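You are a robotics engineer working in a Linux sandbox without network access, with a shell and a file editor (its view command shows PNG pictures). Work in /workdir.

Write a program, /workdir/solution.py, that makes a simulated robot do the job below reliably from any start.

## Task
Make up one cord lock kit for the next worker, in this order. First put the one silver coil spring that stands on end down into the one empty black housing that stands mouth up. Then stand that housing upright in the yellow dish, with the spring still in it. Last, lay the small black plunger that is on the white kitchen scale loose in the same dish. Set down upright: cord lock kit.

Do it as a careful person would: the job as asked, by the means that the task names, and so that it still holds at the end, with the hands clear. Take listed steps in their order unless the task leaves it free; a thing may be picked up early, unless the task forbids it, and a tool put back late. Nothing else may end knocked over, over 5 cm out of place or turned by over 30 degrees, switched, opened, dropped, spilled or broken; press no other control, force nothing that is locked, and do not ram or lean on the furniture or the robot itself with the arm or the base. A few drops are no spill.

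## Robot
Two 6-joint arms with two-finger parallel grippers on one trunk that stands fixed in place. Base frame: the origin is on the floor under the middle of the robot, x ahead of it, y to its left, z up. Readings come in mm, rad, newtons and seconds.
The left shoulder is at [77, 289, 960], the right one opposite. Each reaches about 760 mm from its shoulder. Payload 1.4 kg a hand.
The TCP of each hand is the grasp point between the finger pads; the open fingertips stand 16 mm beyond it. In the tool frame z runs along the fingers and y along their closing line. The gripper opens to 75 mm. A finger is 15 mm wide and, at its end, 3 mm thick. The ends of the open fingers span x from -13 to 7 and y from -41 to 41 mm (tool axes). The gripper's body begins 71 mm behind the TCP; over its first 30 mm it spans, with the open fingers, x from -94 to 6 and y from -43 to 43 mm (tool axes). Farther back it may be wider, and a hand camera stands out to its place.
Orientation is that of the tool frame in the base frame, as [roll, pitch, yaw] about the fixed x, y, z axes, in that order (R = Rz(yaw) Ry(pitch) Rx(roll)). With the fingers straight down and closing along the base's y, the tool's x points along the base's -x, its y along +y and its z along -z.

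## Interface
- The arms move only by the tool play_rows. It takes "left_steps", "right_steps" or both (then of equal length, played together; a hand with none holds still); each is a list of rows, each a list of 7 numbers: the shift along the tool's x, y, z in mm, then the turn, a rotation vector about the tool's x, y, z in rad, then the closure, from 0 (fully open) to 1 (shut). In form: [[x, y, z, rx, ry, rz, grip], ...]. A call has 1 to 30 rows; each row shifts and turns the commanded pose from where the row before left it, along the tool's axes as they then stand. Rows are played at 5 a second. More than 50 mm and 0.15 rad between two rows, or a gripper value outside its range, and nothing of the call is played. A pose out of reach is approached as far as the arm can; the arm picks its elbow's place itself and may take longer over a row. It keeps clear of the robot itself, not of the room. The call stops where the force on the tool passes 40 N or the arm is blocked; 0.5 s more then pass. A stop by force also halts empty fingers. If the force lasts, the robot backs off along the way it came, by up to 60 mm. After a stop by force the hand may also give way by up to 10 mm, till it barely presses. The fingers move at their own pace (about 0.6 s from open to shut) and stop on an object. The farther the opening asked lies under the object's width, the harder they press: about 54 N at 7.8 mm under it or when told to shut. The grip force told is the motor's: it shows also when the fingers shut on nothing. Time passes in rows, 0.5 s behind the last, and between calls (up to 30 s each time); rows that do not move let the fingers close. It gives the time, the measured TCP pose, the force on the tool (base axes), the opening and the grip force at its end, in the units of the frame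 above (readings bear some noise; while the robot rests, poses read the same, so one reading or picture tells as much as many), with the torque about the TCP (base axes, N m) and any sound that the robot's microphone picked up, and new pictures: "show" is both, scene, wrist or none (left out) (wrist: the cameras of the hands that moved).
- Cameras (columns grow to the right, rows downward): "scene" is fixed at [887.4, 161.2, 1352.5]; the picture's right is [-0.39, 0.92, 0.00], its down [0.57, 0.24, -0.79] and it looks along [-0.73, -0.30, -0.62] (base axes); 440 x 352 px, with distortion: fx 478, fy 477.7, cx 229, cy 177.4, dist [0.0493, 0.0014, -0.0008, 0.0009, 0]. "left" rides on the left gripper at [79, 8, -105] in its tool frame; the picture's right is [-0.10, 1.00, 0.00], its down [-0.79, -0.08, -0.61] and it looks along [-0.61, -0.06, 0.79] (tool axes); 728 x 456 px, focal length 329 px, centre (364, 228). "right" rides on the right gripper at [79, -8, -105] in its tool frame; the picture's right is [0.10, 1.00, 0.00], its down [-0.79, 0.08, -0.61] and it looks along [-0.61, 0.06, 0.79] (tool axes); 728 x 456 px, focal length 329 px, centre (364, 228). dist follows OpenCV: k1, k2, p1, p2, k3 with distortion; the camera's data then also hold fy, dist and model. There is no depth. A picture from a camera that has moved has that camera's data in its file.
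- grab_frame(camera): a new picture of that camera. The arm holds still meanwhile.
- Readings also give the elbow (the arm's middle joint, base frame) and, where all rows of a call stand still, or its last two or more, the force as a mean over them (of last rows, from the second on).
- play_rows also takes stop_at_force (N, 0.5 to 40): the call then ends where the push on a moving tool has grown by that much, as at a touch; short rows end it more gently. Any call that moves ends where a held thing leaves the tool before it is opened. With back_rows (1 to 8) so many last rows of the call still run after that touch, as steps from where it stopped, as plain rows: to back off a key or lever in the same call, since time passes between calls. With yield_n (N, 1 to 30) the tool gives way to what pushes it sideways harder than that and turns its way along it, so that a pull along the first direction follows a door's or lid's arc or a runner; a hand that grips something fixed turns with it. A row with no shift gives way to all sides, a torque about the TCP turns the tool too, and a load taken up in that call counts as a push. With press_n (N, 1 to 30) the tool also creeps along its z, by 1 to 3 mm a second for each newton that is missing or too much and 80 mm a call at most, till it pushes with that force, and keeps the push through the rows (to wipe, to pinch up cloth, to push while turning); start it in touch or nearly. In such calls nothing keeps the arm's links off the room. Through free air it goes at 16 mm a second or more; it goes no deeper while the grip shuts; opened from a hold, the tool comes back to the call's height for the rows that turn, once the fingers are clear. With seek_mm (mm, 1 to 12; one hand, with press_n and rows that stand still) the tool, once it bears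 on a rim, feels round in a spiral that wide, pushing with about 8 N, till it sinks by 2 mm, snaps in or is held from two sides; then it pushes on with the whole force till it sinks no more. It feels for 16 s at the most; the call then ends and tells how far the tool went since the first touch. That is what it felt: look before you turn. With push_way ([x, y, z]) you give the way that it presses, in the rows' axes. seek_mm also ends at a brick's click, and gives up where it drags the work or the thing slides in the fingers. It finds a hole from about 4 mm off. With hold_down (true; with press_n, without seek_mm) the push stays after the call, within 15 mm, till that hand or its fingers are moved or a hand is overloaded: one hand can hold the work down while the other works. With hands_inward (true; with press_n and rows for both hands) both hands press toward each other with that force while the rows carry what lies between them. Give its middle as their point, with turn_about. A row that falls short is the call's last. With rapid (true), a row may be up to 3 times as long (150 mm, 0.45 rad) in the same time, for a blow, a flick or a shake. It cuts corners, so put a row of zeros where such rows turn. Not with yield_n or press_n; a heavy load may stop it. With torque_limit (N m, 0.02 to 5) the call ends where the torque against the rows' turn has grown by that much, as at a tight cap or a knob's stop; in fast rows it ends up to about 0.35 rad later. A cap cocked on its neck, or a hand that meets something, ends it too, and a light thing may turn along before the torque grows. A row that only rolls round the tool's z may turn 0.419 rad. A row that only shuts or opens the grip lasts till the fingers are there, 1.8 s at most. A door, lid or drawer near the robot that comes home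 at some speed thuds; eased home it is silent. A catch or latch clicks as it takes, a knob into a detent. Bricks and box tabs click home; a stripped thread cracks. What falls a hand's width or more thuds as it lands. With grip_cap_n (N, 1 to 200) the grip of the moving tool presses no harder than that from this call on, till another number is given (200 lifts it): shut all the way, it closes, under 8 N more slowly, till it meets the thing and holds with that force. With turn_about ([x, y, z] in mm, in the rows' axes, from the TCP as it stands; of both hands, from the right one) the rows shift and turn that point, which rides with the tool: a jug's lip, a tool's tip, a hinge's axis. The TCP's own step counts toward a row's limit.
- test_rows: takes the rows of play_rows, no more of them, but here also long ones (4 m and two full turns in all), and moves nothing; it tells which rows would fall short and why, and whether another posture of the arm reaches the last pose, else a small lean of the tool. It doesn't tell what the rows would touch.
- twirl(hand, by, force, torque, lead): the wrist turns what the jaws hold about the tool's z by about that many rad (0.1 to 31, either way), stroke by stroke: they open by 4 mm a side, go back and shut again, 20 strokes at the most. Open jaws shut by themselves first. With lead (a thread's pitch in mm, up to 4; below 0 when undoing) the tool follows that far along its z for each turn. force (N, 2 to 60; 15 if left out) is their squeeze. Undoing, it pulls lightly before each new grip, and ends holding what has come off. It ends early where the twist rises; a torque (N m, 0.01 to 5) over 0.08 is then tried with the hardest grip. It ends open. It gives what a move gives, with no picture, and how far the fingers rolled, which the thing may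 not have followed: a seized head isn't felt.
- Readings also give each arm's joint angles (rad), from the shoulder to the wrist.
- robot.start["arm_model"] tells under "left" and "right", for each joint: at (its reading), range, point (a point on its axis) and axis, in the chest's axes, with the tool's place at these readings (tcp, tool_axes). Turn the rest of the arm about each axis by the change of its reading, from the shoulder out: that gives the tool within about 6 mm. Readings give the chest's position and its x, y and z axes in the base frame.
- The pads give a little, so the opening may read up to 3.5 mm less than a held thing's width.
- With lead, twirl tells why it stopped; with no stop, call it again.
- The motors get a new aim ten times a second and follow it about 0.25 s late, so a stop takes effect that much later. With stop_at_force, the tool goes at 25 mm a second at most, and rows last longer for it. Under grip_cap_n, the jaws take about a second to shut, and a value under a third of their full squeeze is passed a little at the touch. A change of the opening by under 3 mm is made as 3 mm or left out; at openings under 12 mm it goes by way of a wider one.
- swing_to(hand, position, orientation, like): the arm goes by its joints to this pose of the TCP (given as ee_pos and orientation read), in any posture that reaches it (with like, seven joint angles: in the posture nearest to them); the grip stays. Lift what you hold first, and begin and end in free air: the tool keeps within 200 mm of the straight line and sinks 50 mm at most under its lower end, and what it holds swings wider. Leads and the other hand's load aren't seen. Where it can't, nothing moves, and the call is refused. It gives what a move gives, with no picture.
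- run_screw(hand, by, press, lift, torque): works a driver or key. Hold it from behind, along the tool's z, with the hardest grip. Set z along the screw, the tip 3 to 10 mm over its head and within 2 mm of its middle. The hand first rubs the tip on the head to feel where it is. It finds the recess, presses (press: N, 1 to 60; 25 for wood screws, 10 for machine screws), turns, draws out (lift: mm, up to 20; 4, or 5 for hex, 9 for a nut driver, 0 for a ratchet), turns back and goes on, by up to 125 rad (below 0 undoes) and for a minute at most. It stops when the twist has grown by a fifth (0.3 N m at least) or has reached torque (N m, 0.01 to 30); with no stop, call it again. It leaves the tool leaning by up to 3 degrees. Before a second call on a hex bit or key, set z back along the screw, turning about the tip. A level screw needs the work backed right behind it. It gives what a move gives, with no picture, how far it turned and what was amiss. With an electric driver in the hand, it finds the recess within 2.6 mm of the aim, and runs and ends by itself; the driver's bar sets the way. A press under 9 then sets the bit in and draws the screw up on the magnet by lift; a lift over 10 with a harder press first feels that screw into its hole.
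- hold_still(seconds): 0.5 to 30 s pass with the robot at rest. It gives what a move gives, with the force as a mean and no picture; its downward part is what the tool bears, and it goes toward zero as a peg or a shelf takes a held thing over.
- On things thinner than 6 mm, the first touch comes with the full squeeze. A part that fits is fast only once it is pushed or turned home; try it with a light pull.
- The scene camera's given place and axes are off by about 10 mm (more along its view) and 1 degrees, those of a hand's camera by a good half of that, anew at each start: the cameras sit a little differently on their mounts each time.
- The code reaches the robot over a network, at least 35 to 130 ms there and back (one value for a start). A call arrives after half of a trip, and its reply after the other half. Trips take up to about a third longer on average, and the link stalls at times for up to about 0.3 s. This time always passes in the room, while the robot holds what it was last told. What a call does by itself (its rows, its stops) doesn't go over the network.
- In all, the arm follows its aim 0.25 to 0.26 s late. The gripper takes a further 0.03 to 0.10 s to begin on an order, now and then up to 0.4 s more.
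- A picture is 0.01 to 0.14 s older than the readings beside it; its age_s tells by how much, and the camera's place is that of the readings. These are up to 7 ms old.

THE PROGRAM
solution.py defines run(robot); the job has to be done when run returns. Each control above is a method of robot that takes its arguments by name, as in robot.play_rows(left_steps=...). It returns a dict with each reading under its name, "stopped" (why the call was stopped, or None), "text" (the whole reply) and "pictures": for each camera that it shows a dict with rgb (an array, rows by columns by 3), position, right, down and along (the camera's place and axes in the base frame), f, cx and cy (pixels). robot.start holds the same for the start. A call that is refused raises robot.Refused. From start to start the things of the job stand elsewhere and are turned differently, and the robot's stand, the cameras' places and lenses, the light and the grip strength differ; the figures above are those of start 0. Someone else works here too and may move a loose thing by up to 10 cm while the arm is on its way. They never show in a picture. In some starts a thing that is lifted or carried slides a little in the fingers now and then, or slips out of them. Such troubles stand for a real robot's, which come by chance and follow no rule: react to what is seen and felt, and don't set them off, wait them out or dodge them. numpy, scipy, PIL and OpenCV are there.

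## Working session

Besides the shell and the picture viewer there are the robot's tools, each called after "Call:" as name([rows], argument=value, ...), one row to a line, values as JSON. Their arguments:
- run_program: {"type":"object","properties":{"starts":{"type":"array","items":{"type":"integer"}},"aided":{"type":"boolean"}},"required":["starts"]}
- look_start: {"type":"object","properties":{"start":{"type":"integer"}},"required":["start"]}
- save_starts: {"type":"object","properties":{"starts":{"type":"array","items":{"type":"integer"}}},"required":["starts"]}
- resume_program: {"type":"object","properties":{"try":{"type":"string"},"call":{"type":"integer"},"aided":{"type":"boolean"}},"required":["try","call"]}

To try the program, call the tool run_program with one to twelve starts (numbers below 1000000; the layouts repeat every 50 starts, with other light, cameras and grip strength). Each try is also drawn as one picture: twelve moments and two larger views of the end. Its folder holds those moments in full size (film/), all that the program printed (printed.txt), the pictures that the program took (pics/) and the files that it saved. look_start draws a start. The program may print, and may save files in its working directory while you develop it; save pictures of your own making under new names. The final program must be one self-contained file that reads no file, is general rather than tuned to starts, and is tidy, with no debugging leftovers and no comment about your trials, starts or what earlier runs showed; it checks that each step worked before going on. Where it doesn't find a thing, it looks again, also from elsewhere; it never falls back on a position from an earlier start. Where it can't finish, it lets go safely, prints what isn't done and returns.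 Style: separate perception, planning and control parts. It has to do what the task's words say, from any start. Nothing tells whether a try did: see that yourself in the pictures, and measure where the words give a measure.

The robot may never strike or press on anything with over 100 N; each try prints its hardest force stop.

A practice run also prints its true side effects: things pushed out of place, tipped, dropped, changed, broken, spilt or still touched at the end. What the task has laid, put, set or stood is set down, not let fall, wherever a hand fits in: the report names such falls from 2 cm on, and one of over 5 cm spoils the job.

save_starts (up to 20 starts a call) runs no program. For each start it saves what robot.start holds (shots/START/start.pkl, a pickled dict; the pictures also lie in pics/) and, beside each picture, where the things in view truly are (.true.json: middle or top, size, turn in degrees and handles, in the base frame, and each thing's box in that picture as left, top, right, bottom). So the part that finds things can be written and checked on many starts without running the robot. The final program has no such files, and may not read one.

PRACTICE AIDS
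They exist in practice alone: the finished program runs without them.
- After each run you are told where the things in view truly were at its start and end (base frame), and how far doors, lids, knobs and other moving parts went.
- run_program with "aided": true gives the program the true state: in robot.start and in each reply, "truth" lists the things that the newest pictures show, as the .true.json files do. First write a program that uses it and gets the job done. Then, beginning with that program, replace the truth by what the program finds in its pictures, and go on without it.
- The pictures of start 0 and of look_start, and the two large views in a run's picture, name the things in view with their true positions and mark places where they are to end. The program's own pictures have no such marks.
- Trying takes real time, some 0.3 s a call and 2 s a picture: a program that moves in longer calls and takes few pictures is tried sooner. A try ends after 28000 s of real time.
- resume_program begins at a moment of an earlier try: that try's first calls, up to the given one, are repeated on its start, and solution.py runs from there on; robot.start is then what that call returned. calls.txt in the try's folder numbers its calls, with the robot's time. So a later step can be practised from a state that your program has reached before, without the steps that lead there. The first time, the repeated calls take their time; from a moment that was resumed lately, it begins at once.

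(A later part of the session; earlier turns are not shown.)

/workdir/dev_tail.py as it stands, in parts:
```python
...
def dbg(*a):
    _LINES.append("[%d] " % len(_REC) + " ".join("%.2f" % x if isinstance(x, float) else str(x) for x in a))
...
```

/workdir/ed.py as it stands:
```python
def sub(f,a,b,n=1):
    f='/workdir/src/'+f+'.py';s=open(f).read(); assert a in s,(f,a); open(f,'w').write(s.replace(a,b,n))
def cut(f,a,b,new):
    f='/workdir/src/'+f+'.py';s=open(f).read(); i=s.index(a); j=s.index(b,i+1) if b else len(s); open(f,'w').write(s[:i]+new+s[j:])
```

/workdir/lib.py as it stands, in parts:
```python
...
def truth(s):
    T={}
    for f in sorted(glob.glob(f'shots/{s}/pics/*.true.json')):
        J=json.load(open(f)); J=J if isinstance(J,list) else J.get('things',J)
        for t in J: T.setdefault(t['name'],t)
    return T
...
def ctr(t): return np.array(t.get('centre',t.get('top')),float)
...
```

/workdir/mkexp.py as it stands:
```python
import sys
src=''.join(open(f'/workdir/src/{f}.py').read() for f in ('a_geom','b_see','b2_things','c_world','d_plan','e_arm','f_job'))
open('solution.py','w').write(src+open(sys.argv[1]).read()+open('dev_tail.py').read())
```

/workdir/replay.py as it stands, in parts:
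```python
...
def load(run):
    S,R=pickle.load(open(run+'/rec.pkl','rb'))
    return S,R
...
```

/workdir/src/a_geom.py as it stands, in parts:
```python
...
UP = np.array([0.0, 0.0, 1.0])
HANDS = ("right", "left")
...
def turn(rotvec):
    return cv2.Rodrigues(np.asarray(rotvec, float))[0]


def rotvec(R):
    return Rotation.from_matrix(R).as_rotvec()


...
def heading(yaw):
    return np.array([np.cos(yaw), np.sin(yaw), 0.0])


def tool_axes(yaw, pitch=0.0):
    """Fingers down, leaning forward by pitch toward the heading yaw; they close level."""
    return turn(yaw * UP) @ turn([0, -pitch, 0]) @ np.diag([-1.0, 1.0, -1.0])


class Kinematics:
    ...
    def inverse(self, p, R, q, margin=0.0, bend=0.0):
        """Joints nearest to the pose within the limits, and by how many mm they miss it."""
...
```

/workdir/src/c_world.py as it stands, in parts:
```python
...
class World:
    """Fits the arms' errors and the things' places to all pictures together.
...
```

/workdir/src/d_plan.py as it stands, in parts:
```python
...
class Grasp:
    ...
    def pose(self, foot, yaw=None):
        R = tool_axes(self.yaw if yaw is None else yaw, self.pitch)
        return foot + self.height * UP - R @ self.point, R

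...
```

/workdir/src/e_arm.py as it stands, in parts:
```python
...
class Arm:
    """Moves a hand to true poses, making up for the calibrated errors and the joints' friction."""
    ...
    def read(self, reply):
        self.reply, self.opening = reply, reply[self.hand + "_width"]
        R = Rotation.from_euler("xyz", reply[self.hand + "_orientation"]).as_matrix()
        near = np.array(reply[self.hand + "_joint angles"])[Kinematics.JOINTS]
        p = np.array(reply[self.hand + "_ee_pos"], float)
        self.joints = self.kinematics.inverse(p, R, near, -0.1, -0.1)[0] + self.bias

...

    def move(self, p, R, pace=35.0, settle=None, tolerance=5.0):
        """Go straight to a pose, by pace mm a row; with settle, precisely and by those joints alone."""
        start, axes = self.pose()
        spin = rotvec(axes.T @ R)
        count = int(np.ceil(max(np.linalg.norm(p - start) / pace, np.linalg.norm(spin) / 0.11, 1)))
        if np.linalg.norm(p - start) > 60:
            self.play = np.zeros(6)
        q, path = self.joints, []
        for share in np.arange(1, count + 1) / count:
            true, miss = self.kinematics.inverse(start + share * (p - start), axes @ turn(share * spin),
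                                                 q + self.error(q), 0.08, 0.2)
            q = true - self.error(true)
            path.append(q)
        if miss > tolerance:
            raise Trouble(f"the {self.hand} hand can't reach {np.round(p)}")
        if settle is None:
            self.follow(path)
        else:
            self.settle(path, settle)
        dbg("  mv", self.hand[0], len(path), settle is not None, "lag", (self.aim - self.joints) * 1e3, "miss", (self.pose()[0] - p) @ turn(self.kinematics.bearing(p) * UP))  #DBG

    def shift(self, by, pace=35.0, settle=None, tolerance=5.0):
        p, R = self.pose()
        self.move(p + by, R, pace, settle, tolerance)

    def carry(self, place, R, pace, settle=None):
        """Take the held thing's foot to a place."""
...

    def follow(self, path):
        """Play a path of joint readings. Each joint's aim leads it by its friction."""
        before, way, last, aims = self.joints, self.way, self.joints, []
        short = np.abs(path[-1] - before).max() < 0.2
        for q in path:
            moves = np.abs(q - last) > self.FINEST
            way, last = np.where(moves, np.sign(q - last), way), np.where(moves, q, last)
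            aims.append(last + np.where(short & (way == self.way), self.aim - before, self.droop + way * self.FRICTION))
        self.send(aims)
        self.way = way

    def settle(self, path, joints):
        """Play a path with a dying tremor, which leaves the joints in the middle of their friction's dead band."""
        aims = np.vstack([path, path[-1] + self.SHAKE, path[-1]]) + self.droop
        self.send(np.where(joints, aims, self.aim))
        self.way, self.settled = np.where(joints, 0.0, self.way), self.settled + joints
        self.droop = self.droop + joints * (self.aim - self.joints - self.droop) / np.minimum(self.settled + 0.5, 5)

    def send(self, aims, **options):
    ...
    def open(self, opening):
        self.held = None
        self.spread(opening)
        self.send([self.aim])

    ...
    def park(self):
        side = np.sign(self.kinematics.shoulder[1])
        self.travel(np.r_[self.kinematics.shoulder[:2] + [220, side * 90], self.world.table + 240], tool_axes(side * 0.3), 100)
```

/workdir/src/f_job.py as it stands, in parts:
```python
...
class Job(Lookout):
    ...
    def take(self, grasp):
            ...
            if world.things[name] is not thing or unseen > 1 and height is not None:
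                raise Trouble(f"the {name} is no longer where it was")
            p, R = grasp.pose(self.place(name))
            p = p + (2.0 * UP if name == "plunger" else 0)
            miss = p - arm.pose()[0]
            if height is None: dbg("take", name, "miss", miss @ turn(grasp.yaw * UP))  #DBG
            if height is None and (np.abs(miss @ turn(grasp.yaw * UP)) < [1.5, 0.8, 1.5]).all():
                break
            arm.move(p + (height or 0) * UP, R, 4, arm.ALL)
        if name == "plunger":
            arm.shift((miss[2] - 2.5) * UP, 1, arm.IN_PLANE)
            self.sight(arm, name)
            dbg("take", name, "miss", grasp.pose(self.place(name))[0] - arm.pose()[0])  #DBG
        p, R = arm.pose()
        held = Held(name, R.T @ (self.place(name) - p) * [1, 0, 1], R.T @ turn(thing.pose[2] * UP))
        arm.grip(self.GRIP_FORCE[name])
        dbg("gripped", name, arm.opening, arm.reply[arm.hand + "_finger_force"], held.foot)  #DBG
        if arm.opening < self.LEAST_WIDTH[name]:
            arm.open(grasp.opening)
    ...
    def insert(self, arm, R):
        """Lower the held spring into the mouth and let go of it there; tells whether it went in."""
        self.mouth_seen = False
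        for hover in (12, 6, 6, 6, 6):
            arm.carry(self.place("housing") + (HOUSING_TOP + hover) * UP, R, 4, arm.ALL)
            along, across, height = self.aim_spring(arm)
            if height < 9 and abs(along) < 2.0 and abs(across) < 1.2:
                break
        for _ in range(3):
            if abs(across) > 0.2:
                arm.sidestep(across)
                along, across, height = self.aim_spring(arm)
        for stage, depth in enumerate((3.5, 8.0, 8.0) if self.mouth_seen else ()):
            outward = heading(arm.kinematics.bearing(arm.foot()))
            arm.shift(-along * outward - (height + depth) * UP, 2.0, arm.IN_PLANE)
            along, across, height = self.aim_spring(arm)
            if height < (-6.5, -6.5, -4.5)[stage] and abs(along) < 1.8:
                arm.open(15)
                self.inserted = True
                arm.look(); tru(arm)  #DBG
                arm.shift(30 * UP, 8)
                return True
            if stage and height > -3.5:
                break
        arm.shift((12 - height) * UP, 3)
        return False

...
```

```bash
cd /workdir && python - <<'E'
from ed import *
sub('e_arm','''    def follow(self, path):
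        """Play a path of joint readings. Each joint's aim leads it by its friction."""''','''    def follow(self, path, joints):
        """Play a path of joint readings. Each joint's aim leads it by its friction."""''')
sub('e_arm','''        self.send(aims)
        self.way = way
''','''        self.send(np.where(joints, aims, self.aim))
        self.way = np.where(joints, way, self.way)
''')
sub('e_arm','''    def move(self, p, R, pace=35.0, settle=None, tolerance=5.0):
        """Go straight to a pose, by pace mm a row; with settle, precisely and by those joints alone."""''','''    def move(self, p, R, pace=35.0, settle=False, joints=ALL, tolerance=5.0):
        """Go straight to a pose with these joints, by pace mm a row; with settle, precisely."""''')
sub('e_arm','''        if settle is None:
            self.follow(path)
        else:
            self.settle(path, settle)
''','''        (self.settle if settle else self.follow)(path, joints)
''')
sub('e_arm','settle is not None, "lag"','settle, "lag"')
sub('e_arm','''    def shift(self, by, pace=35.0, settle=None, tolerance=5.0):
        p, R = self.pose()
        self.move(p + by, R, pace, settle, tolerance)

    def carry(self, place, R, pace, settle=None):''','''    def shift(self, by, pace=35.0, **options):
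        p, R = self.pose()
        self.move(p + by, R, pace, **options)

    def carry(self, place, R, pace, settle=False):''')
s=open('src/f_job.py').read()
s=s.replace(', arm.ALL)',', settle=True)').replace('1, arm.IN_PLANE)','1, settle=True, joints=arm.IN_PLANE)').replace('2.0, arm.IN_PLANE)','2.0, settle=True, joints=arm.IN_PLANE)')
open('src/f_job.py','w').write(s)
E
grep -n "settle=\|IN_PLANE" src/f_job.py
cat > e3.py <<'E'
def run(robot):
    W=World(robot.start);rs=np.random.RandomState(1);out=[]
    arms={h:Arm(robot,h,W) for h in HANDS}
    arms['left'].park()
    for h in HANDS:
        a=arms[h];K=a.kinematics;sg=1 if h=='left' else -1
        for dist,pitch in((330,0),(400,0),(460,0),(530,21)):
            b=-sg*.45;p=np.r_[K.shoulder[:2],0]+dist*heading(b)+[0,0,835];R=tool_axes(b,np.radians(pitch))
            a.move(p+20*UP,R);a.move(p,R,4,True);a.move(p+3*UP,R,4,True)
            for rep in range(4):
              for m in range(2):
                a.move(p+np.r_[rs.uniform(-2,2,2),0],R,4,True)
                p0,R0=a.pose();line=p0+rs.uniform(-1.5,1.5)*heading(b)
                for k in range(5):
                    step=(2.0,3.0)[m]
                    here,Rh=a.pose();to=np.r_[line[:2],here[2]-step]
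                    a.move(to,Rh,1.5,joints=a.IN_PLANE)
                    e=(a.pose()[0]-to)@turn(b*UP);out.append([sg,dist,m,k,*e,(a.pose()[0]-p0)[2],np.degrees(rotvec(R0.T@a.pose()[1])[1])])
        a.park()
    np.save('e3.npy',np.array(out))
E
python mkexp.py e3.py
```

```text
211:            arm.move(p + (height or 0) * UP, R, 4, settle=True)
213:            arm.shift((miss[2] - 2.5) * UP, 1, settle=True, joints=arm.IN_PLANE)
233:        arm.carry(place + 8 * UP, R, 6, settle=True)
300:            arm.carry(self.place("housing") + (HOUSING_TOP + hover) * UP, R, 4, settle=True)
310:            arm.shift(-along * outward - (height + depth) * UP, 2.0, settle=True, joints=arm.IN_PLANE)
352:            arm.move(self.place("dish") + rim - back * R[:, 2], R, 8, settle=True)
```

Call:
run_program(starts=[1,8,12,16], aided=true)

```text
start 1: the program ran to its end; ended at 963 s after 425 calls; force stops 0; side effects: none; picture: runs/019_start1/film.png
truly, at the start (base frame, mm): coil spring middle [468.0, -225.0, 758.0], turned -161.0 degrees; housing pocket top [393.0, -80.0, 752.0], turned -117.0 degrees; cord lock housing with spring middle [393.0, -80.0, 762.0], turned -117.0 degrees; yellow dish top [533.0, -80.0, 757.0], turned 167.0 degrees; cord lock plunger middle [481.0, 70.0, 771.0], turned 90.0 degrees; kitchen scale middle [515.0, 100.0, 759.0], turned 90.0 degrees; yellow parts dish middle [533.0, -80.0, 769.0], turned 167.0 degrees; kitchen scale tare button middle [601.0, 155.0, 769.0], slid to -0.0 (shut 0.0, open 2.0); green drinking bottle middle [715.0, 250.0, 849.0], turned 90.0 degrees
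truly, at the end (base frame, mm): coil spring middle [468.0, -225.0, 758.0], turned -161.0 degrees; housing pocket top [393.0, -80.0, 752.0], turned -117.0 degrees; cord lock housing with spring middle [393.0, -80.0, 762.0], turned -117.0 degrees; yellow dish top [533.0, -80.0, 757.0], turned 167.0 degrees; cord lock plunger middle [481.0, 70.0, 771.0], turned 90.0 degrees; kitchen scale middle [515.0, 100.0, 759.0], turned 90.0 degrees
truly, parts that move: kitchen scale tare button slides from 0 (shut) to 2 (open) mm: -0 at the start, -0 to -0 on the way, -0 at the end

start 8: the program ran to its end; ended at 989 s after 433 calls; force stops 0; side effects: none; picture: runs/019_start8/film.png
truly, at the start (base frame, mm): coil spring middle [344.0, -158.0, 758.0], turned -25.0 degrees; housing pocket top [456.0, -158.0, 752.0], turned -114.0 degrees; cord lock housing with spring middle [456.0, -158.0, 762.0], turned -114.0 degrees; yellow dish top [681.0, -128.0, 757.0], turned 164.0 degrees; cord lock plunger middle [416.0, 11.0, 771.0], turned 90.0 degrees; kitchen scale middle [450.0, 41.0, 759.0], turned 90.0 degrees; kitchen scale tare button middle [536.0, 96.0, 769.0], slid to -0.0 (shut 0.0, open 2.0); bottle cap middle [650.0, 191.0, 940.0], turned 90.0 degrees; green drinking bottle middle [650.0, 191.0, 849.0], turned 90.0 degrees; yellow parts dish middle [681.0, -128.0, 769.0], turned 164.0 degrees; hand brush middle [750.0, -249.0, 789.0], turned 180.0 degrees
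truly, at the end (base frame, mm): coil spring middle [344.0, -158.0, 758.0], turned -25.0 degrees; housing pocket top [456.0, -158.0, 752.0], turned -114.0 degrees; cord lock housing with spring middle [456.0, -158.0, 762.0], turned -114.0 degrees; yellow dish top [681.0, -128.0, 757.0], turned 164.0 degrees; cord lock plunger middle [416.0, 11.0, 771.0], turned 90.0 degrees; bottle cap middle [650.0, 191.0, 940.0], turned 90.0 degrees; green drinking bottle middle [650.0, 191.0, 849.0], turned 90.0 degrees; kitchen scale tare button middle [536.0, 96.0, 769.0], slid to -0.0 (shut 0.0, open 2.0); kitchen scale middle [450.0, 41.0, 759.0], turned 90.0 degrees
truly, parts that move: kitchen scale tare button slides from 0 (shut) to 2 (open) mm: -0 at the start, -0 to -0 on the way, -0 at the end

start 12: the program ran to its end; ended at 1003 s after 436 calls; force stops 0; side effects: none; picture: runs/019_start12/film.png
truly, at the start (base frame, mm): coil spring middle [417.0, -170.0, 758.0], turned 151.0 degrees; housing pocket top [412.0, -116.0, 752.0], turned -42.0 degrees; cord lock housing with spring middle [412.0, -116.0, 762.0], turned -42.0 degrees; yellow dish top [549.0, -117.0, 757.0], turned -77.0 degrees; cord lock plunger middle [366.0, 30.0, 771.0], turned 90.0 degrees; kitchen scale middle [400.0, 60.0, 759.0], turned 90.0 degrees; kitchen scale tare button middle [486.0, 115.0, 769.0], slid to -0.0 (shut 0.0, open 2.0); bottle cap middle [600.0, 210.0, 940.0], turned 90.0 degrees; green drinking bottle middle [600.0, 210.0, 849.0], turned 90.0 degrees; yellow parts dish middle [549.0, -117.0, 769.0], turned -77.0 degrees; hand brush middle [700.0, -230.0, 789.0], turned 180.0 degrees
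truly, at the end (base frame, mm): coil spring middle [417.0, -170.0, 758.0], turned 151.0 degrees; housing pocket top [412.0, -116.0, 752.0], turned -42.0 degrees; cord lock housing with spring middle [412.0, -116.0, 762.0], turned -42.0 degrees; yellow dish top [549.0, -117.0, 757.0], turned -77.0 degrees; cord lock plunger middle [366.0, 30.0, 771.0], turned 90.0 degrees; bottle cap middle [600.0, 210.0, 940.0], turned 90.0 degrees; green drinking bottle middle [600.0, 210.0, 849.0], turned 90.0 degrees; kitchen scale tare button middle [486.0, 115.0, 769.0], slid to -0.0 (shut 0.0, open 2.0); kitchen scale middle [400.0, 60.0, 759.0], turned 90.0 degrees; cord lock housing middle [615.0, 527.0, 756.0], turned 79.0 degrees; cord lock plunger middle [630.0, 509.0, 753.0], turned 169.0 degrees; cord lock housing middle [640.0, 490.0, 756.0], turned 119.0 degrees; yellow parts dish middle [549.0, -117.0, 769.0], turned -77.0 degrees
truly, parts that move: kitchen scale tare button slides from 0 (shut) to 2 (open) mm: -0 at the start, -0 to -0 on the way, -0 at the end

start 16: the program ran to its end; ended at 983 s after 433 calls; force stops 0; side effects: none; picture: runs/019_start16/film.png
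truly, at the start (base frame, mm): coil spring middle [426.0, -119.0, 758.0], turned -59.0 degrees; housing pocket top [559.0, -20.0, 752.0], turned 90.0 degrees; cord lock housing with spring middle [559.0, -20.0, 762.0], turned 90.0 degrees; yellow dish top [702.0, -33.0, 757.0], turned -79.0 degrees; cord lock plunger middle [545.0, 120.0, 771.0], turned 90.0 degrees; kitchen scale middle [579.0, 150.0, 759.0], turned 90.0 degrees; yellow parts dish middle [702.0, -33.0, 769.0], turned -79.0 degrees
truly, at the end (base frame, mm): coil spring middle [426.0, -119.0, 758.0], turned -59.0 degrees; housing pocket top [559.0, -20.0, 752.0], turned 90.0 degrees; cord lock housing with spring middle [559.0, -20.0, 762.0], turned 90.0 degrees; yellow dish top [702.0, -33.0, 757.0], turned -79.0 degrees; cord lock plunger middle [545.0, 120.0, 771.0], turned 90.0 degrees; cord lock housing middle [615.0, 527.0, 756.0], turned 79.0 degrees; cord lock plunger middle [606.0, 555.0, 753.0], turned 119.0 degrees; cord lock plunger middle [630.0, 509.0, 753.0], turned 169.0 degrees; cord lock housing middle [640.0, 490.0, 756.0], turned 119.0 degrees; kitchen scale middle [579.0, 150.0, 759.0], turned 90.0 degrees; cord lock plunger middle [624.0, 551.0, 759.0], turned -11.0 degrees; cord lock plunger middle [608.0, 576.0, 755.0], turned 146.0 degrees; cord lock plunger middle [624.0, 551.0, 753.0], turned -74.0 degrees
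truly, parts that move: kitchen scale tare button slides from 0 (shut) to 2 (open) mm: -0 at the start, -0 to -0 on the way, -0 at the end
```

```bash
cd /workdir && python - <<'E'
import numpy as np,glob
np.set_printoptions(suppress=True,precision=2,linewidth=200)
D=np.vstack([np.load(f) for f in glob.glob('runs/019*/e3.npy')])
for m in (0,1):
    for k in range(5):
        d=D[(D[:,2]==m)&(D[:,3]==k)]
        print(m,k,len(d),'along %.2f %.2f max %.2f | across %.2f %.2f | z %.2f %.2f max %.2f| tot %.1f %.1f | pitch %.2f %.2f'%(d[:,4].mean(),d[:,4].std(),abs(d[:,4]).max(),d[:,5].mean(),d[:,5].std(),d[:,6].mean(),d[:,6].std(),abs(d[:,6]).max(),d[:,7].mean(),d[:,7].std(),d[:,8].mean(),d[:,8].std()))
for dist in (330,400,460,530):
    print(dist,[ '%.2f/%.2f'%(d[:,4].mean(),d[:,4].std()) for k in range(5) for d in [D[(D[:,1]==dist)&(D[:,3]==k)]]], [ '%.2f/%.2f'%(d[:,6].mean(),d[:,6].std()) for k in range(5) for d in [D[(D[:,1]==dist)&(D[:,3]==k)]]])
E
```

```text
0 0 128 along 0.47 1.14 max 3.93 | across 0.04 0.35 | z 0.19 1.54 max 4.40| tot -1.8 1.5 | pitch -0.11 0.26
0 1 128 along -0.46 1.30 max 4.10 | across 0.04 0.37 | z -0.45 1.75 max 7.60| tot -4.3 1.8 | pitch -0.02 0.28
0 2 128 along -0.14 1.72 max 6.04 | across 0.07 0.40 | z -0.01 1.80 max 6.30| tot -6.3 2.2 | pitch -0.03 0.42
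0 3 128 along -0.03 1.54 max 7.26 | across 0.09 0.41 | z -0.26 1.63 max 5.20| tot -8.5 2.5 | pitch -0.04 0.40
0 4 128 along -0.54 1.15 max 4.24 | across 0.06 0.40 | z -0.45 1.91 max 9.50| tot -11.0 3.4 | pitch 0.05 0.48
1 0 128 along -0.12 1.02 max 3.02 | across -0.02 0.38 | z -0.26 1.59 max 6.50| tot -3.3 1.6 | pitch -0.02 0.25
1 1 128 along -0.33 1.27 max 4.22 | across 0.01 0.42 | z 0.09 1.71 max 8.20| tot -6.2 1.8 | pitch 0.01 0.27
1 2 128 along -0.35 1.40 max 6.23 | across 0.01 0.39 | z -0.14 1.69 max 6.90| tot -9.3 2.4 | pitch 0.07 0.39
1 3 128 along -0.28 1.43 max 4.99 | across -0.02 0.39 | z -0.11 1.81 max 7.20| tot -12.4 3.2 | pitch 0.13 0.46
1 4 128 along -0.13 1.21 max 4.09 | across -0.05 0.40 | z -0.02 1.73 max 6.90| tot -15.4 3.7 | pitch 0.16 0.50
330 ['0.15/0.85', '-0.41/0.95', '-0.12/0.73', '-0.01/1.01', '-0.26/0.88'] ['0.06/0.70', '-0.09/0.84', '0.02/0.82', '-0.05/0.66', '0.00/0.74']
400 ['0.66/1.16', '-0.34/0.96', '-0.11/1.35', '-0.12/1.12', '-0.00/0.86'] ['0.55/1.13', '0.11/0.91', '0.04/1.28', '0.09/1.02', '0.23/1.09']
460 ['-0.13/1.22', '-0.39/1.77', '-0.52/2.02', '-0.19/2.02', '-0.77/1.41'] ['-0.88/1.88', '-0.71/2.44', '-0.20/2.02', '-0.82/2.31', '-0.97/2.58']
530 ['0.01/1.03', '-0.45/1.29', '-0.22/1.82', '-0.29/1.57', '-0.31/1.39'] ['0.13/1.90', '-0.01/2.08', '-0.16/2.41', '0.03/2.13', '-0.21/2.06']
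```

```bash
cd /workdir && cat > e4.py <<'E'
def run(robot):
    W=World(robot.start);rs=np.random.RandomState(2);out=[]
    arms={h:Arm(robot,h,W) for h in HANDS}
    arms['left'].park()
    for h in HANDS:
        a=arms[h];K=a.kinematics;sg=1 if h=='left' else -1
        for dist,pitch in((330,0),(400,0),(440,0),(470,0),(530,21)):
            b=-sg*.45;p=np.r_[K.shoulder[:2],0]+dist*heading(b)+[0,0,835];R=tool_axes(b,np.radians(pitch))
            a.move(p+20*UP,R);a.move(p,R,4,True);a.move(p+3*UP,R,4,True)
            for rep in range(2):
              for m in range(4):
                a.move(p+np.r_[rs.uniform(-2,2,2),0],R,4,True)
                p0,R0=a.pose();line=p0+(rs.uniform(-1.5,1.5) if m<2 else 0)*heading(b)
                for k,step in enumerate((4,3,3)):
                    here,Rh=a.pose();to=np.r_[(here if k else line)[:2],here[2]-step];q0=a.joints.copy();a0=a.aim.copy()
                    if k and m%2:
                        dq=K.inverse(to,Rh,a.joints,0.08,0.2)[0]-a.joints
                        a.send([a.aim+dq*a.IN_PLANE*.5,a.aim+dq*a.IN_PLANE])
                    else: a.move(to,Rh,1.5,joints=a.IN_PLANE)
                    e=(a.pose()[0]-to)@turn(b*UP);out.append([sg,dist,m,k,*e,*q0,*a0,*a.joints,*a.aim,*a.droop])
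        a.park()
    np.save('e4.npy',np.array(out))
E
python mkexp.py e4.py
```

```text
(no output)
```

Call:
run_program(starts=[1,8,12,16], aided=true)

```text
start 1: the program ran to its end; ended at 968 s after 366 calls; force stops 0; side effects: none; picture: runs/020_start1/film.png
truly, at the start (base frame, mm): coil spring middle [468.0, -225.0, 758.0], turned -161.0 degrees; housing pocket top [393.0, -80.0, 752.0], turned -117.0 degrees; cord lock housing with spring middle [393.0, -80.0, 762.0], turned -117.0 degrees; yellow dish top [533.0, -80.0, 757.0], turned 167.0 degrees; cord lock plunger middle [481.0, 70.0, 771.0], turned 90.0 degrees; kitchen scale middle [515.0, 100.0, 759.0], turned 90.0 degrees; yellow parts dish middle [533.0, -80.0, 769.0], turned 167.0 degrees; kitchen scale tare button middle [601.0, 155.0, 769.0], slid to -0.0 (shut 0.0, open 2.0); green drinking bottle middle [715.0, 250.0, 849.0], turned 90.0 degrees
truly, at the end (base frame, mm): coil spring middle [468.0, -225.0, 758.0], turned -161.0 degrees; housing pocket top [393.0, -80.0, 752.0], turned -117.0 degrees; cord lock housing with spring middle [393.0, -80.0, 762.0], turned -117.0 degrees; yellow dish top [533.0, -80.0, 757.0], turned 167.0 degrees; cord lock plunger middle [481.0, 70.0, 771.0], turned 90.0 degrees; kitchen scale middle [515.0, 100.0, 759.0], turned 90.0 degrees
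truly, parts that move: kitchen scale tare button slides from 0 (shut) to 2 (open) mm: -0 at the start, -0 to -0 on the way, -0 at the end

start 8: the program ran to its end; ended at 986 s after 369 calls; force stops 0; side effects: none; picture: runs/020_start8/film.png
truly, at the start (base frame, mm): coil spring middle [344.0, -158.0, 758.0], turned -25.0 degrees; housing pocket top [456.0, -158.0, 752.0], turned -114.0 degrees; cord lock housing with spring middle [456.0, -158.0, 762.0], turned -114.0 degrees; yellow dish top [681.0, -128.0, 757.0], turned 164.0 degrees; cord lock plunger middle [416.0, 11.0, 771.0], turned 90.0 degrees; kitchen scale middle [450.0, 41.0, 759.0], turned 90.0 degrees; kitchen scale tare button middle [536.0, 96.0, 769.0], slid to -0.0 (shut 0.0, open 2.0); bottle cap middle [650.0, 191.0, 940.0], turned 90.0 degrees; green drinking bottle middle [650.0, 191.0, 849.0], turned 90.0 degrees; yellow parts dish middle [681.0, -128.0, 769.0], turned 164.0 degrees; hand brush middle [750.0, -249.0, 789.0], turned 180.0 degrees
truly, at the end (base frame, mm): coil spring middle [344.0, -158.0, 758.0], turned -25.0 degrees; housing pocket top [456.0, -158.0, 752.0], turned -114.0 degrees; cord lock housing with spring middle [456.0, -158.0, 762.0], turned -114.0 degrees; yellow dish top [681.0, -128.0, 757.0], turned 164.0 degrees; cord lock plunger middle [416.0, 11.0, 771.0], turned 90.0 degrees; bottle cap middle [650.0, 191.0, 940.0], turned 90.0 degrees; green drinking bottle middle [650.0, 191.0, 849.0], turned 90.0 degrees; kitchen scale tare button middle [536.0, 96.0, 769.0], slid to -0.0 (shut 0.0, open 2.0); kitchen scale middle [450.0, 41.0, 759.0], turned 90.0 degrees
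truly, parts that move: kitchen scale tare button slides from 0 (shut) to 2 (open) mm: -0 at the start, -0 to -0 on the way, -0 at the end

start 12: the program ran to its end; ended at 993 s after 367 calls; force stops 0; side effects: none; picture: runs/020_start12/film.png
truly, at the start (base frame, mm): coil spring middle [417.0, -170.0, 758.0], turned 151.0 degrees; housing pocket top [412.0, -116.0, 752.0], turned -42.0 degrees; cord lock housing with spring middle [412.0, -116.0, 762.0], turned -42.0 degrees; yellow dish top [549.0, -117.0, 757.0], turned -77.0 degrees; cord lock plunger middle [366.0, 30.0, 771.0], turned 90.0 degrees; kitchen scale middle [400.0, 60.0, 759.0], turned 90.0 degrees; kitchen scale tare button middle [486.0, 115.0, 769.0], slid to -0.0 (shut 0.0, open 2.0); bottle cap middle [600.0, 210.0, 940.0], turned 90.0 degrees; green drinking bottle middle [600.0, 210.0, 849.0], turned 90.0 degrees; yellow parts dish middle [549.0, -117.0, 769.0], turned -77.0 degrees; hand brush middle [700.0, -230.0, 789.0], turned 180.0 degrees
truly, at the end (base frame, mm): coil spring middle [417.0, -170.0, 758.0], turned 151.0 degrees; housing pocket top [412.0, -116.0, 752.0], turned -42.0 degrees; cord lock housing with spring middle [412.0, -116.0, 762.0], turned -42.0 degrees; yellow dish top [549.0, -117.0, 757.0], turned -77.0 degrees; cord lock plunger middle [366.0, 30.0, 771.0], turned 90.0 degrees; bottle cap middle [600.0, 210.0, 940.0], turned 90.0 degrees; green drinking bottle middle [600.0, 210.0, 849.0], turned 90.0 degrees; kitchen scale tare button middle [486.0, 115.0, 769.0], slid to -0.0 (shut 0.0, open 2.0); kitchen scale middle [400.0, 60.0, 759.0], turned 90.0 degrees; cord lock housing middle [615.0, 527.0, 756.0],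 turned 79.0 degrees; cord lock plunger middle [630.0, 509.0, 753.0], turned 169.0 degrees; cord lock housing middle [640.0, 490.0, 756.0], turned 119.0 degrees; yellow parts dish middle [549.0, -117.0, 769.0], turned -77.0 degrees
truly, parts that move: kitchen scale tare button slides from 0 (shut) to 2 (open) mm: -0 at the start, -0 to -0 on the way, -0 at the end

start 16: the program ran to its end; ended at 976 s after 366 calls; force stops 0; side effects: none; picture: runs/020_start16/film.png
truly, at the start (base frame, mm): coil spring middle [426.0, -119.0, 758.0], turned -59.0 degrees; housing pocket top [559.0, -20.0, 752.0], turned 90.0 degrees; cord lock housing with spring middle [559.0, -20.0, 762.0], turned 90.0 degrees; yellow dish top [702.0, -33.0, 757.0], turned -79.0 degrees; cord lock plunger middle [545.0, 120.0, 771.0], turned 90.0 degrees; kitchen scale middle [579.0, 150.0, 759.0], turned 90.0 degrees; yellow parts dish middle [702.0, -33.0, 769.0], turned -79.0 degrees
truly, at the end (base frame, mm): coil spring middle [426.0, -119.0, 758.0], turned -59.0 degrees; housing pocket top [559.0, -20.0, 752.0], turned 90.0 degrees; cord lock housing with spring middle [559.0, -20.0, 762.0], turned 90.0 degrees; yellow dish top [702.0, -33.0, 757.0], turned -79.0 degrees; cord lock plunger middle [545.0, 120.0, 771.0], turned 90.0 degrees; cord lock housing middle [615.0, 527.0, 756.0], turned 79.0 degrees; cord lock plunger middle [606.0, 555.0, 753.0], turned 119.0 degrees; cord lock plunger middle [630.0, 509.0, 753.0], turned 169.0 degrees; cord lock housing middle [640.0, 490.0, 756.0], turned 119.0 degrees; kitchen scale middle [579.0, 150.0, 759.0], turned 90.0 degrees; cord lock plunger middle [624.0, 551.0, 759.0], turned -11.0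 degrees; cord lock plunger middle [608.0, 576.0, 755.0], turned 146.0 degrees; cord lock plunger middle [624.0, 551.0, 753.0], turned -74.0 degrees
truly, parts that move: kitchen scale tare button slides from 0 (shut) to 2 (open) mm: -0 at the start, -0 to -0 on the way, -0 at the end
```

```bash
cd /workdir && python - <<'E'
import numpy as np,glob
np.set_printoptions(suppress=True,precision=1,linewidth=200)
L=[np.load(f) for f in sorted(glob.glob('runs/020*/e4.npy'))];D=np.vstack(L)
for m in range(4):
    for k in range(3):
        d=D[(D[:,2]==m)&(D[:,3]==k)]
        print(m,k,len(d),'along %.2f %.2f max %.2f | across %.2f %.2f | z %.2f %.2f max %.2f'%(d[:,4].mean(),d[:,4].std(),abs(d[:,4]).max(),d[:,5].mean(),d[:,5].std(),d[:,6].mean(),d[:,6].std(),abs(d[:,6]).max()),['%.1f/%.1f'%(e[:,4].mean(),e[:,4].std()) for x in (330,400,440,470,530) for e in [d[d[:,1]==x]]])
d=L[0]
for r in d[(d[:,0]==-1)&(d[:,1]==400)]:
    q0,a0,q,a,dr=r[7:].reshape(5,6)[:,1:4]*1e3
    print(r[2:4],r[4:7],'dq',q-q0,'daim',a-a0,'lag',a-q,'droop',dr)
E
```

```text
0 0 80 along -0.15 1.23 max 3.99 | across 0.07 0.39 | z -0.19 2.14 max 11.30 ['-0.4/1.2', '-0.3/0.6', '0.5/1.7', '-0.7/1.1', '0.1/0.8']
0 1 80 along -0.08 1.07 max 3.63 | across 0.01 0.34 | z 0.32 1.56 max 4.20 ['-0.2/1.4', '0.3/0.6', '-0.4/1.1', '-0.1/1.1', '-0.0/0.9']
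0 2 80 along 0.16 0.78 max 2.10 | across 0.00 0.34 | z 0.42 1.04 max 2.80 ['-0.0/0.6', '0.1/0.5', '0.2/0.8', '0.4/1.1', '0.1/0.7']
1 0 80 along -0.29 1.10 max 4.24 | across 0.01 0.35 | z -0.38 1.56 max 4.90 ['-0.5/0.5', '0.0/0.8', '-0.4/0.6', '-0.0/1.9', '-0.5/0.9']
1 1 80 along 0.26 0.80 max 2.24 | across 0.00 0.32 | z 0.62 1.17 max 3.20 ['0.2/0.5', '0.1/0.8', '0.2/0.7', '0.1/1.1', '0.6/0.8']
1 2 80 along 0.03 0.85 max 2.96 | across -0.02 0.33 | z 0.42 1.31 max 4.70 ['-0.0/0.6', '-0.1/0.5', '0.1/0.9', '-0.2/1.3', '0.4/0.7']
2 0 80 along -0.24 0.84 max 2.33 | across 0.02 0.42 | z -0.05 1.60 max 5.40 ['-0.4/0.5', '-0.0/0.7', '-0.3/0.7', '-0.1/1.0', '-0.3/1.0']
2 1 80 along 0.13 0.96 max 2.63 | across 0.01 0.42 | z 0.48 1.46 max 3.30 ['0.4/0.6', '0.1/0.8', '0.6/1.0', '-0.5/1.1', '0.1/0.9']
2 2 80 along -0.09 0.73 max 2.55 | across 0.03 0.34 | z 0.24 1.11 max 3.40 ['-0.1/0.4', '0.0/0.4', '-0.3/1.0', '-0.2/0.9', '0.0/0.6']
3 0 80 along -0.16 0.70 max 1.88 | across 0.05 0.40 | z 0.17 1.15 max 3.90 ['-0.2/0.4', '-0.1/0.6', '-0.1/0.7', '0.1/0.7', '-0.5/0.8']
3 1 80 along 0.00 0.83 max 2.28 | across -0.05 0.39 | z 0.35 1.33 max 6.10 ['-0.1/0.5', '0.5/0.7', '0.0/0.9', '-0.6/0.9', '0.3/0.7']
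3 2 80 along 0.20 0.79 max 2.41 | across 0.01 0.32 | z 0.37 1.04 max 2.80 ['0.2/0.6', '-0.2/0.6', '0.4/0.7', '0.3/0.8', '0.3/1.0']
[0. 0.] [0.6 0.  0.9] dq [  1.4   9.7 -15.1] daim [ 16.5  21.6 -21. ] lag [12.8  3.4 -3.8] droop [-2.2 -2.9 -0.6]
[0. 1.] [0.5 0.4 0.8] dq [ 3.   3.5 -8.5] daim [ 4.   5.4 -9.5] lag [13.8  5.3 -4.8] droop [-2.2 -2.9 -0.6]
[0. 2.] [-0.5  0.3  0.2] dq [ 3.7  5.5 -7.3] daim [ 4.1  5.3 -9.4] lag [14.2  5.1 -7. ] droop [-2.2 -2.9 -0.6]
[1. 0.] [-0.1  0.   0.8] dq [  1.   10.8 -15.8] daim [ 18.9  16.2 -19.5] lag [15.  -2.2 -1. ] droop [-2.3 -3.8  0. ]
[1. 1.] [0.6 0.1 0.9] dq [ 2.3  4.3 -9.5] daim [ 4.1  5.4 -9.5] lag [16.8 -1.  -0.9] droop [-2.3 -3.8  0. ]
[1. 2.] [-0.6 -0.1  0.2] dq [ 2.6  7.4 -9. ] daim [ 4.1  5.3 -9.4] lag [18.4 -3.1 -1.4] droop [-2.3 -3.8  0. ]
[2. 0.] [0.1 0.  1.3] dq [ 2.9  5.9 -9.8] daim [ 19.9   6.8 -14.3] lag [11.1  6.9 -8.8] droop [-3.  -1.8 -0.8]
[2. 1.] [-0.3  0.3 -0.4] dq [  3.2   8.6 -11.8] daim [ 3.9  5.6 -9.5] lag [11.9  4.  -6.5] droop [-3.  -1.8 -0.8]
[2. 2.] [ 0.3  0.1 -0.3] dq [ 6.5  2.5 -8. ] daim [ 4.   5.4 -9.5] lag [ 9.4  6.9 -8. ] droop [-3.  -1.8 -0.8]
[3. 0.] [-0.7 -0.   1.3] dq [  0.7  10.  -10.7] daim [ 16.9  10.2 -15.5] lag [13.4  4.  -8.5] droop [-3.  -0.7 -1.4]
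[3. 1.] [ 1.6 -0.3 -0.2] dq [  4.5   4.3 -14.8] daim [ 3.9  5.6 -9.5] lag [12.8  5.3 -3.2] droop [-3.  -0.7 -1.4]
[3. 2.] [-0.9  0.4 -0.2] dq [ 4.8  5.7 -6.4] daim [ 4.   5.5 -9.5] lag [12.   5.1 -6.2] droop [-3.  -0.7 -1.4]
[0. 0.] [0.3 0.3 0.3] dq [  5.6   5.2 -12.8] daim [ 18.9  13.7 -17. ] lag [10.3  5.1 -4.9] droop [-3.  -1.3 -1.2]
[0. 1.] [-0.5 -0.5  0.1] dq [  1.9   8.7 -10.6] daim [ 4.   5.5 -9.5] lag [12.3  1.9 -3.7] droop [-3.  -1.3 -1.2]
[0. 2.] [0.5 0.1 1. ] dq [ 2.6  3.3 -8. ] daim [ 4.1  5.3 -9.4] lag [13.8  3.8 -5.1] droop [-3.  -1.3 -1.2]
[1. 0.] [0.8 0.3 0.6] dq [  3.2   7.9 -14.1] daim [ 17.3  12.4 -15.6] lag [ 9.1  9.  -6.7] droop [-3.4 -0.1 -2. ]
[1. 1.] [-1.3 -0.  -0.6] dq [  2.4  11.3 -10.7] daim [ 3.9  5.6 -9.5] lag [10.6  3.3 -5.5] droop [-3.4 -0.1 -2. ]
[1. 2.] [0.9 0.2 1.7] dq [ 2.2  0.9 -6.2] daim [ 4.1  5.4 -9.4] lag [12.4  7.8 -8.7] droop [-3.4 -0.1 -2. ]
[2. 0.] [0.2 0.7 0.7] dq [  3.    8.1 -13.1] daim [ 13.6  17.4 -21. ] lag [11.6  5.8 -5.9] droop [-2.5 -0.8 -1.2]
[2. 1.] [ 0.5 -0.9  0.7] dq [ 2.8  4.3 -9.1] daim [ 3.9  5.6 -9.5] lag [12.7  7.1 -6.3] droop [-2.5 -0.8 -1.2]
[2. 2.] [-0.4  0.3 -0.8] dq [  5.5   6.5 -10. ] daim [ 4.   5.5 -9.5] lag [11.2  6.  -5.7] droop [-2.5 -0.8 -1.2]
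[3. 0.] [0.8 0.2 1.8] dq [ 2.8  3.7 -9.5] daim [ 16.   15.7 -19.3] lag [12.1  9.8 -9.1] droop [-2.2 -1.1 -0.8]
[3. 1.] [0.1 0.3 0.3] dq [ 6.1  0.9 -5. ] daim [ 3.9  5.6 -9.5] lag [ 10.   14.5 -13.6] droop [-2.2 -1.1 -0.8]
[3. 2.] [-0.7 -0.5 -1.4] dq [  2.2  14.3 -17.5] daim [ 4.   5.5 -9.5] lag [11.7  5.7 -5.6] droop [-2.2 -1.1 -0.8]
```

```bash
cd /workdir && python - <<'E'
import re,glob,numpy as np
np.set_printoptions(suppress=True,precision=1,linewidth=200)
for r in sorted(glob.glob('runs/01[567]*/dbg.txt')):
    L=open(r).read().split('\n');out=[];sl=None;hand='r';pitch=0
    for i,l in enumerate(L):
        if 'SPRING' in l: hand=l.split()[2][0];pitch=l[l.index('[',3):]
        if ' slide ' in l:
            try: sl=float(l.split()[-1])
            except: sl=None
        if '] aim [' in l and 'truth' in L[i+1]:
            a=np.array(re.findall(r'-?[\d.]+',l.split('aim')[1]),float)
            S=re.search(r'S\[([^\]]*)\] y(\S*) t(\S*)',L[i+1]);H=re.search(r'H\[([^\]]*)\] y(\S*)',L[i+1])
            if S and H and a[2]>2.5:
                s=np.array(S[1].split(),float);h=np.array(H[1].split(),float);y=np.radians(float(H[2]))
                d=np.array([np.cos(y),np.sin(y)]);sh=np.array([60,-300 if hand=='r' else 300])
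                if d@(h[:2]-sh)>0:d=-d
                n=np.array([d[1],-d[0]])
                out.append([sl or 0,(h-s)[:2]@d-a[0],(h-s)[:2]@n-a[1],(s[2]-8.5-774)-a[2],float(S[3]) if S[3]!='None' else 0])
    if out: print(r[5:-8].ljust(12),hand,pitch,len(out),'slide, along err, across err, z err, tilt',np.mean(out,0))
E
```

```text
015_start11  l [27.0  1.9] 9 slide, along err, across err, z err, tilt [ 1.1 -3.1  0.1  9.2  0.3]
015_start13  r [ 0.0 -6.0] 2 slide, along err, across err, z err, tilt [-11.6  -0.8   0.3  -0.1   0.5]
015_start17  r [0.0 0.7] 3 slide, along err, across err, z err, tilt [-0.3  0.3  0.   0.   0. ]
015_start2   l [0.0 0.9] 2 slide, along err, across err, z err, tilt [ 4.9 -2.4 -0.8 -0.9  0.5]
015_start25  r [ 0.0 -0.0] 3 slide, along err, across err, z err, tilt [-1.9 -0.2  0.   2.1  0.7]
015_start9   r [0.0 0.0] 3 slide, along err, across err, z err, tilt [-0.6 -1.5  0.1  1.7  0. ]
016_start10  r [ 6.0 -0.2] 3 slide, along err, across err, z err, tilt [-0.1 -0.4  0.3  0.2  0.3]
016_start11  l [12.0 -0.2] 3 slide, along err, across err, z err, tilt [-0.9  0.1  0.1  2.8  0.7]
016_start15  l [ 0.0 -0.0] 3 slide, along err, across err, z err, tilt [-1.8 -0.5 -0.2  0.6  0. ]
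016_start16  r [30.0  1.1] 5 slide, along err, across err, z err, tilt [-1.7 -2.1  0.1  0.1  0. ]
016_start3   r [ 0.0 -0.5] 3 slide, along err, across err, z err, tilt [ 1.6 -0.9 -0.3 -0.   5.3]
016_start9   r [ 0.0 -0.5] 3 slide, along err, across err, z err, tilt [-1.3  0.2 -0.1  1.1  0. ]
017_start1   r [ 0.0 -0.2] 3 slide, along err, across err, z err, tilt [-1.7  1.5 -0.6 -1.1  3. ]
017_start12  r [ 0.0 -0.3] 4 slide, along err, across err, z err, tilt [-1.8  0.3  0.1  0.3  1. ]
017_start16  r [30.0 -0.5] 5 slide, along err, across err, z err, tilt [-1.2  0.2 -0.  -0.6  0. ]
017_start17  r [ 0.0 -0.2] 8 slide, along err, across err, z err, tilt [-0.5  0.   0.   0.2  0. ]
017_start5   r [6.0 0.2] 3 slide, along err, across err, z err, tilt [ 0.8 -0.7 -0.3  0.2  1. ]
017_start6   r [0.0 0.1] 3 slide, along err, across err, z err, tilt [ 0.7  0.2 -0.1 -0.4  0. ]
017_start7   r [0.0 0.3] 4 slide, along err, across err, z err, tilt [-2.2  0.4  0.3 -0.8  1. ]
017_start8   r [ 0.0 -0.3] 3 slide, along err, across err, z err, tilt [-1.8 -0.5  0.2  2.1  0. ]
```

```bash
cd /workdir && cat t9.py; ls shots | wc -l; python - <<'E'
from lib import *
for s in range(35):
    T=truth(s)
    try:
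        S,H,D,C=(ctr(T[n]) for n in ('coil spring','cord lock housing with spring','yellow dish','kitchen scale'))
    except KeyError as e: print(s,'missing',e,list(T)); continue
    d=lambda p,sg:np.hypot(p[0]-77,p[1]-sg*289)
    print(s,'spring %.0f/%.0f housing %.0f/%.0f dish %.0f/%.0f  S-H %.0f H-D %.0f S-D %.0f'%(d(S,-1),d(S,1),d(H,-1),d(H,1),d(D,-1),d(D,1),np.linalg.norm((S-H)[:2]),np.linalg.norm((D-H)[:2]),np.linalg.norm((D-S)[:2])),S[:2],H[:2],D[:2],C[:2])
E
```

```text
from lib import *
D=lambda a:int(round(np.degrees(a)))
for s in range(35):
    S=shot(s);T=truth(s);W=World(S);t0=time.time()
    sc=T['kitchen scale'];syaw=np.radians(sc['yaw']-90)
    W.expect('scale',ctr(sc),syaw);W.expect('dish',ctr(T['yellow dish']));W.expect('spring',ctr(T['coil spring']))
    h=T['cord lock housing with spring'];W.expect('housing',ctr(h),np.radians(h['yaw']))
    pl=T['cord lock plunger'];W.expect('plunger',ctr(pl),np.radians(pl['yaw']-90))
    P=lambda n:W.place(W.things[n])
    out='%2d'%s
    try:
        hand=nearest_hands(W,P('spring'),P('housing'))[0]
        if abs(off_line(W,hand))>0.18:
            g,y=plan_turn(W,hand);out+=' T %s p%2d by%4d'%(g.hand[0],D(g.pitch),D(y-g.yaw));W.things['housing'].pose[2]=y
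        else: out+=' '*15
        g=plan_spring(W,hand)
        out+=' S %s p%2d room %3.0f'%(hand[0],D(g.pitch),g.room(W,P('spring')));del W.things['spring']
        if not any(serves_dish(W,h,PITCHES[-2]) for h in HANDS):
            h,p,R,by=plan_pull(W,41.);W.things['dish'].pose[:2]+=by[:2];out+=' PULL %s %s %d'%(h[0],by[:2].round(),D(np.arccos(-R[2,2])))
        hands=nearest_hands(W,P('dish'))
        g=plan_housing(W,hands)
        if g is None:
            g,y=plan_turn(W,hands[0]);out+=' T %s p%2d by%4d'%(g.hand[0],D(g.pitch),D(y-g.yaw));W.things['housing'].pose[2]=y
            g=plan_housing(W,hands)
        d,yaw=housing_spot(W,g)
        out+=' | H %s p%2d off %4d room %3.0f %3.0f'%(g.hand[0],D(g.pitch),D(g.yaw-W.kinematics[g.hand].bearing(P('housing'))),g.room(W,P('housing')),g.room(W,d,yaw,['scale','dish']))
        W.expect('housing',d,yaw)
        g=plan_plunger(W);sp,y=plunger_spot(W,g)
        out+=' | P %s p%2d o%d off %4d sep %.0f'%(g.hand[0],D(g.pitch),g.opening,D(g.yaw-W.kinematics[g.hand].bearing(P('plunger'))),np.linalg.norm(sp-d))
    except (TypeError,AttributeError) as e: out+=' FAIL'
    print(out,'%.1fs'%(time.time()-t0))
35
0 spring 409/412 housing 367/543 dish 461/607  S-H 143 H-D 99 S-D 195 [368.  -2.] [ 412. -138.] [ 511. -135.] [450. 122.]
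1 spring 396/646 housing 379/486 dish 502/587  S-H 163 H-D 140 S-D 159 [ 468. -225.] [393. -80.] [533. -80.] [515. 100.]
2 spring 392/433 housing 539/426 dish 745/594  S-H 150 H-D 219 S-D 354 [371. -29.] [456.  94.] [660. 175.] [450. 267.]
3 spring 408/631 housing 399/566 dish 617/725  S-H 68 H-D 225 S-D 211 [ 475. -201.] [ 447. -139.] [ 672. -126.] [450.  29.]
4 spring 302/433 housing 394/429 dish 653/564  S-H 92 H-D 264 S-D 355 [298. -83.] [370. -25.] [606.  93.] [400. 205.]
5 spring 426/458 housing 455/370 dish 674/558  S-H 96 H-D 250 S-D 248 [411. -25.] [368.  61.] [610. 123.] [400. 270.]
6 spring 442/484 housing 330/518 dish 629/644  S-H 124 H-D 300 S-D 207 [438. -34.] [ 370. -138.] [644. -17.] [418. 150.]
7 spring 388/525 housing 369/452 dish 668/647  S-H 73 H-D 312 S-D 280 [ 420. -108.] [366. -59.] [667.  24.] [450. 200.]
8 spring 297/521 housing 401/586 dish 625/734  S-H 112 H-D 227 S-D 338 [ 344. -158.] [ 456. -158.] [ 681. -128.] [450.  41.]
9 spring 364/492 housing 418/550 dish 696/724  S-H 72 H-D 280 S-D 345 [385. -95.] [ 455. -111.] [725. -35.] [571. 150.]
10 spring 263/510 housing 471/347 dish 476/558  S-H 258 H-D 214 S-D 213 [ 309. -165.] [360.  88.] [501. -73.] [430. 200.]
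11 spring 368/421 housing 538/505 dish 616/592  S-H 179 H-D 97 S-D 270 [344. -36.] [510.  30.] [607.  25.] [530. 200.]
12 spring 360/571 housing 377/526 dish 502/623  S-H 54 H-D 137 S-D 142 [ 417. -170.] [ 412. -116.] [ 549. -117.] [400.  60.]
13 spring 281/544 housing 253/494 dish 375/595  S-H 57 H-D 148 S-D 98 [ 339. -188.] [ 292. -156.] [ 437. -185.] [391. 100.]
14 spring 399/596 housing 433/510 dish 693/714  S-H 107 H-D 275 S-D 297 [ 458. -169.] [446. -63.] [718. -25.] [595. 150.]
15 spring 464/346 housing 516/387 dish 306/536  S-H 63 H-D 275 S-D 251 [355.  83.] [415. 101.] [ 358. -168.] [550. -58.]
16 spring 388/537 housing 552/573 dish 675/703  S-H 166 H-D 144 S-D 289 [ 426. -119.] [559. -20.] [702. -33.] [579. 150.]
17 spring 403/519 housing 419/500 dish 741/687  S-H 29 H-D 324 S-D 338 [429. -93.] [431. -64.] [727.  67.] [492. 200.]
18 spring 328/516 housing 397/450 dish 559/596  S-H 99 H-D 191 S-D 231 [ 368. -137.] [385. -39.] [576. -37.] [400. 157.]
19 spring 326/641 housing 445/466 dish 612/682  S-H 247 H-D 231 S-D 311 [ 402. -263.] [429. -17.] [652. -78.] [524. 100.]
20 spring 359/464 housing 367/399 dish 581/604  S-H 65 H-D 266 S-D 235 [365. -75.] [328. -21.] [594. -24.] [453. 150.]
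21 spring 286/560 housing 281/509 dish 595/659  S-H 51 H-D 318 S-D 310 [ 349. -201.] [ 324. -156.] [630. -69.] [400.  74.]
22 spring 462/603 housing 403/511 dish 629/695  S-H 97 H-D 244 S-D 167 [ 511. -130.] [425. -85.] [669. -76.] [581. 100.]
23 spring 334/499 housing 458/387 dish 510/501  S-H 172 H-D 118 S-D 180 [ 364. -119.] [383.  52.] [492.   8.] [439. 200.]
24 spring 358/513 housing 384/586 dish 593/642  S-H 73 H-D 214 S-D 239 [ 391. -117.] [ 442. -169.] [621. -52.] [450. 134.]
25 spring 394/398 housing 368/524 dish 498/565  S-H 131 H-D 130 S-D 182 [348.  -3.] [ 404. -121.] [520. -62.] [400. 106.]
26 spring 211/516 housing 307/557 dish 509/583  S-H 103 H-D 206 S-D 298 [ 264. -192.] [ 367. -187.] [536. -70.] [400. 103.]
27 spring 391/567 housing 472/506 dish 623/766  S-H 121 H-D 261 S-D 249 [ 441. -146.] [471. -29.] [ 689. -172.] [624. 100.]
28 spring 272/451 housing 504/371 dish 433/525  S-H 242 H-D 186 S-D 175 [ 283. -112.] [397. 101.] [454. -76.] [400. 214.]
29 spring 210/574 housing 382/527 dish 592/657  S-H 188 H-D 215 S-D 386 [ 283. -247.] [ 416. -114.] [627. -71.] [412. 100.]
30 spring 393/417 housing 480/371 dish 568/556  S-H 100 H-D 188 S-D 201 [360. -17.] [384.  80.] [559.  12.] [529. 200.]
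31 spring 321/593 housing 334/546 dish 651/647  S-H 54 H-D 318 S-D 347 [ 389. -215.] [ 386. -161.] [658.   4.] [463. 100.]
32 spring 275/522 housing 393/420 dish 445/560  S-H 155 H-D 143 S-D 170 [ 325. -170.] [362. -19.] [ 480. -100.] [486. 100.]
33 spring 442/457 housing 311/419 dish 416/570  S-H 137 H-D 178 S-D 127 [421. -12.] [296. -68.] [ 462. -132.] [400. 157.]
34 spring 324/494 housing 279/548 dish 584/685  S-H 74 H-D 305 S-D 279 [ 354. -120.] [ 339. -192.] [ 633. -111.] [400.  60.]
```

```bash
cd /workdir && for r in 016_start9 017_start17 017_start7 017_start8 016_start16; do echo == $r; awk '/HOUSING|PLUNGER/{f=1} f' runs/$r/dbg.txt | grep -vE "  mv |cal |truth" | sed -E 's/ +/ /g' | cut -c1-110 | head -60 | paste - - | column -t -s $'\t' | cut -c1-200; done
```

```text
== 016_start9
== 017_start17
== 017_start7
== 017_start8
== 016_start16bash: column: command not found
bash: column: command not found
bash: column: command not found
bash: column: command not found
bash: column: command not found
```

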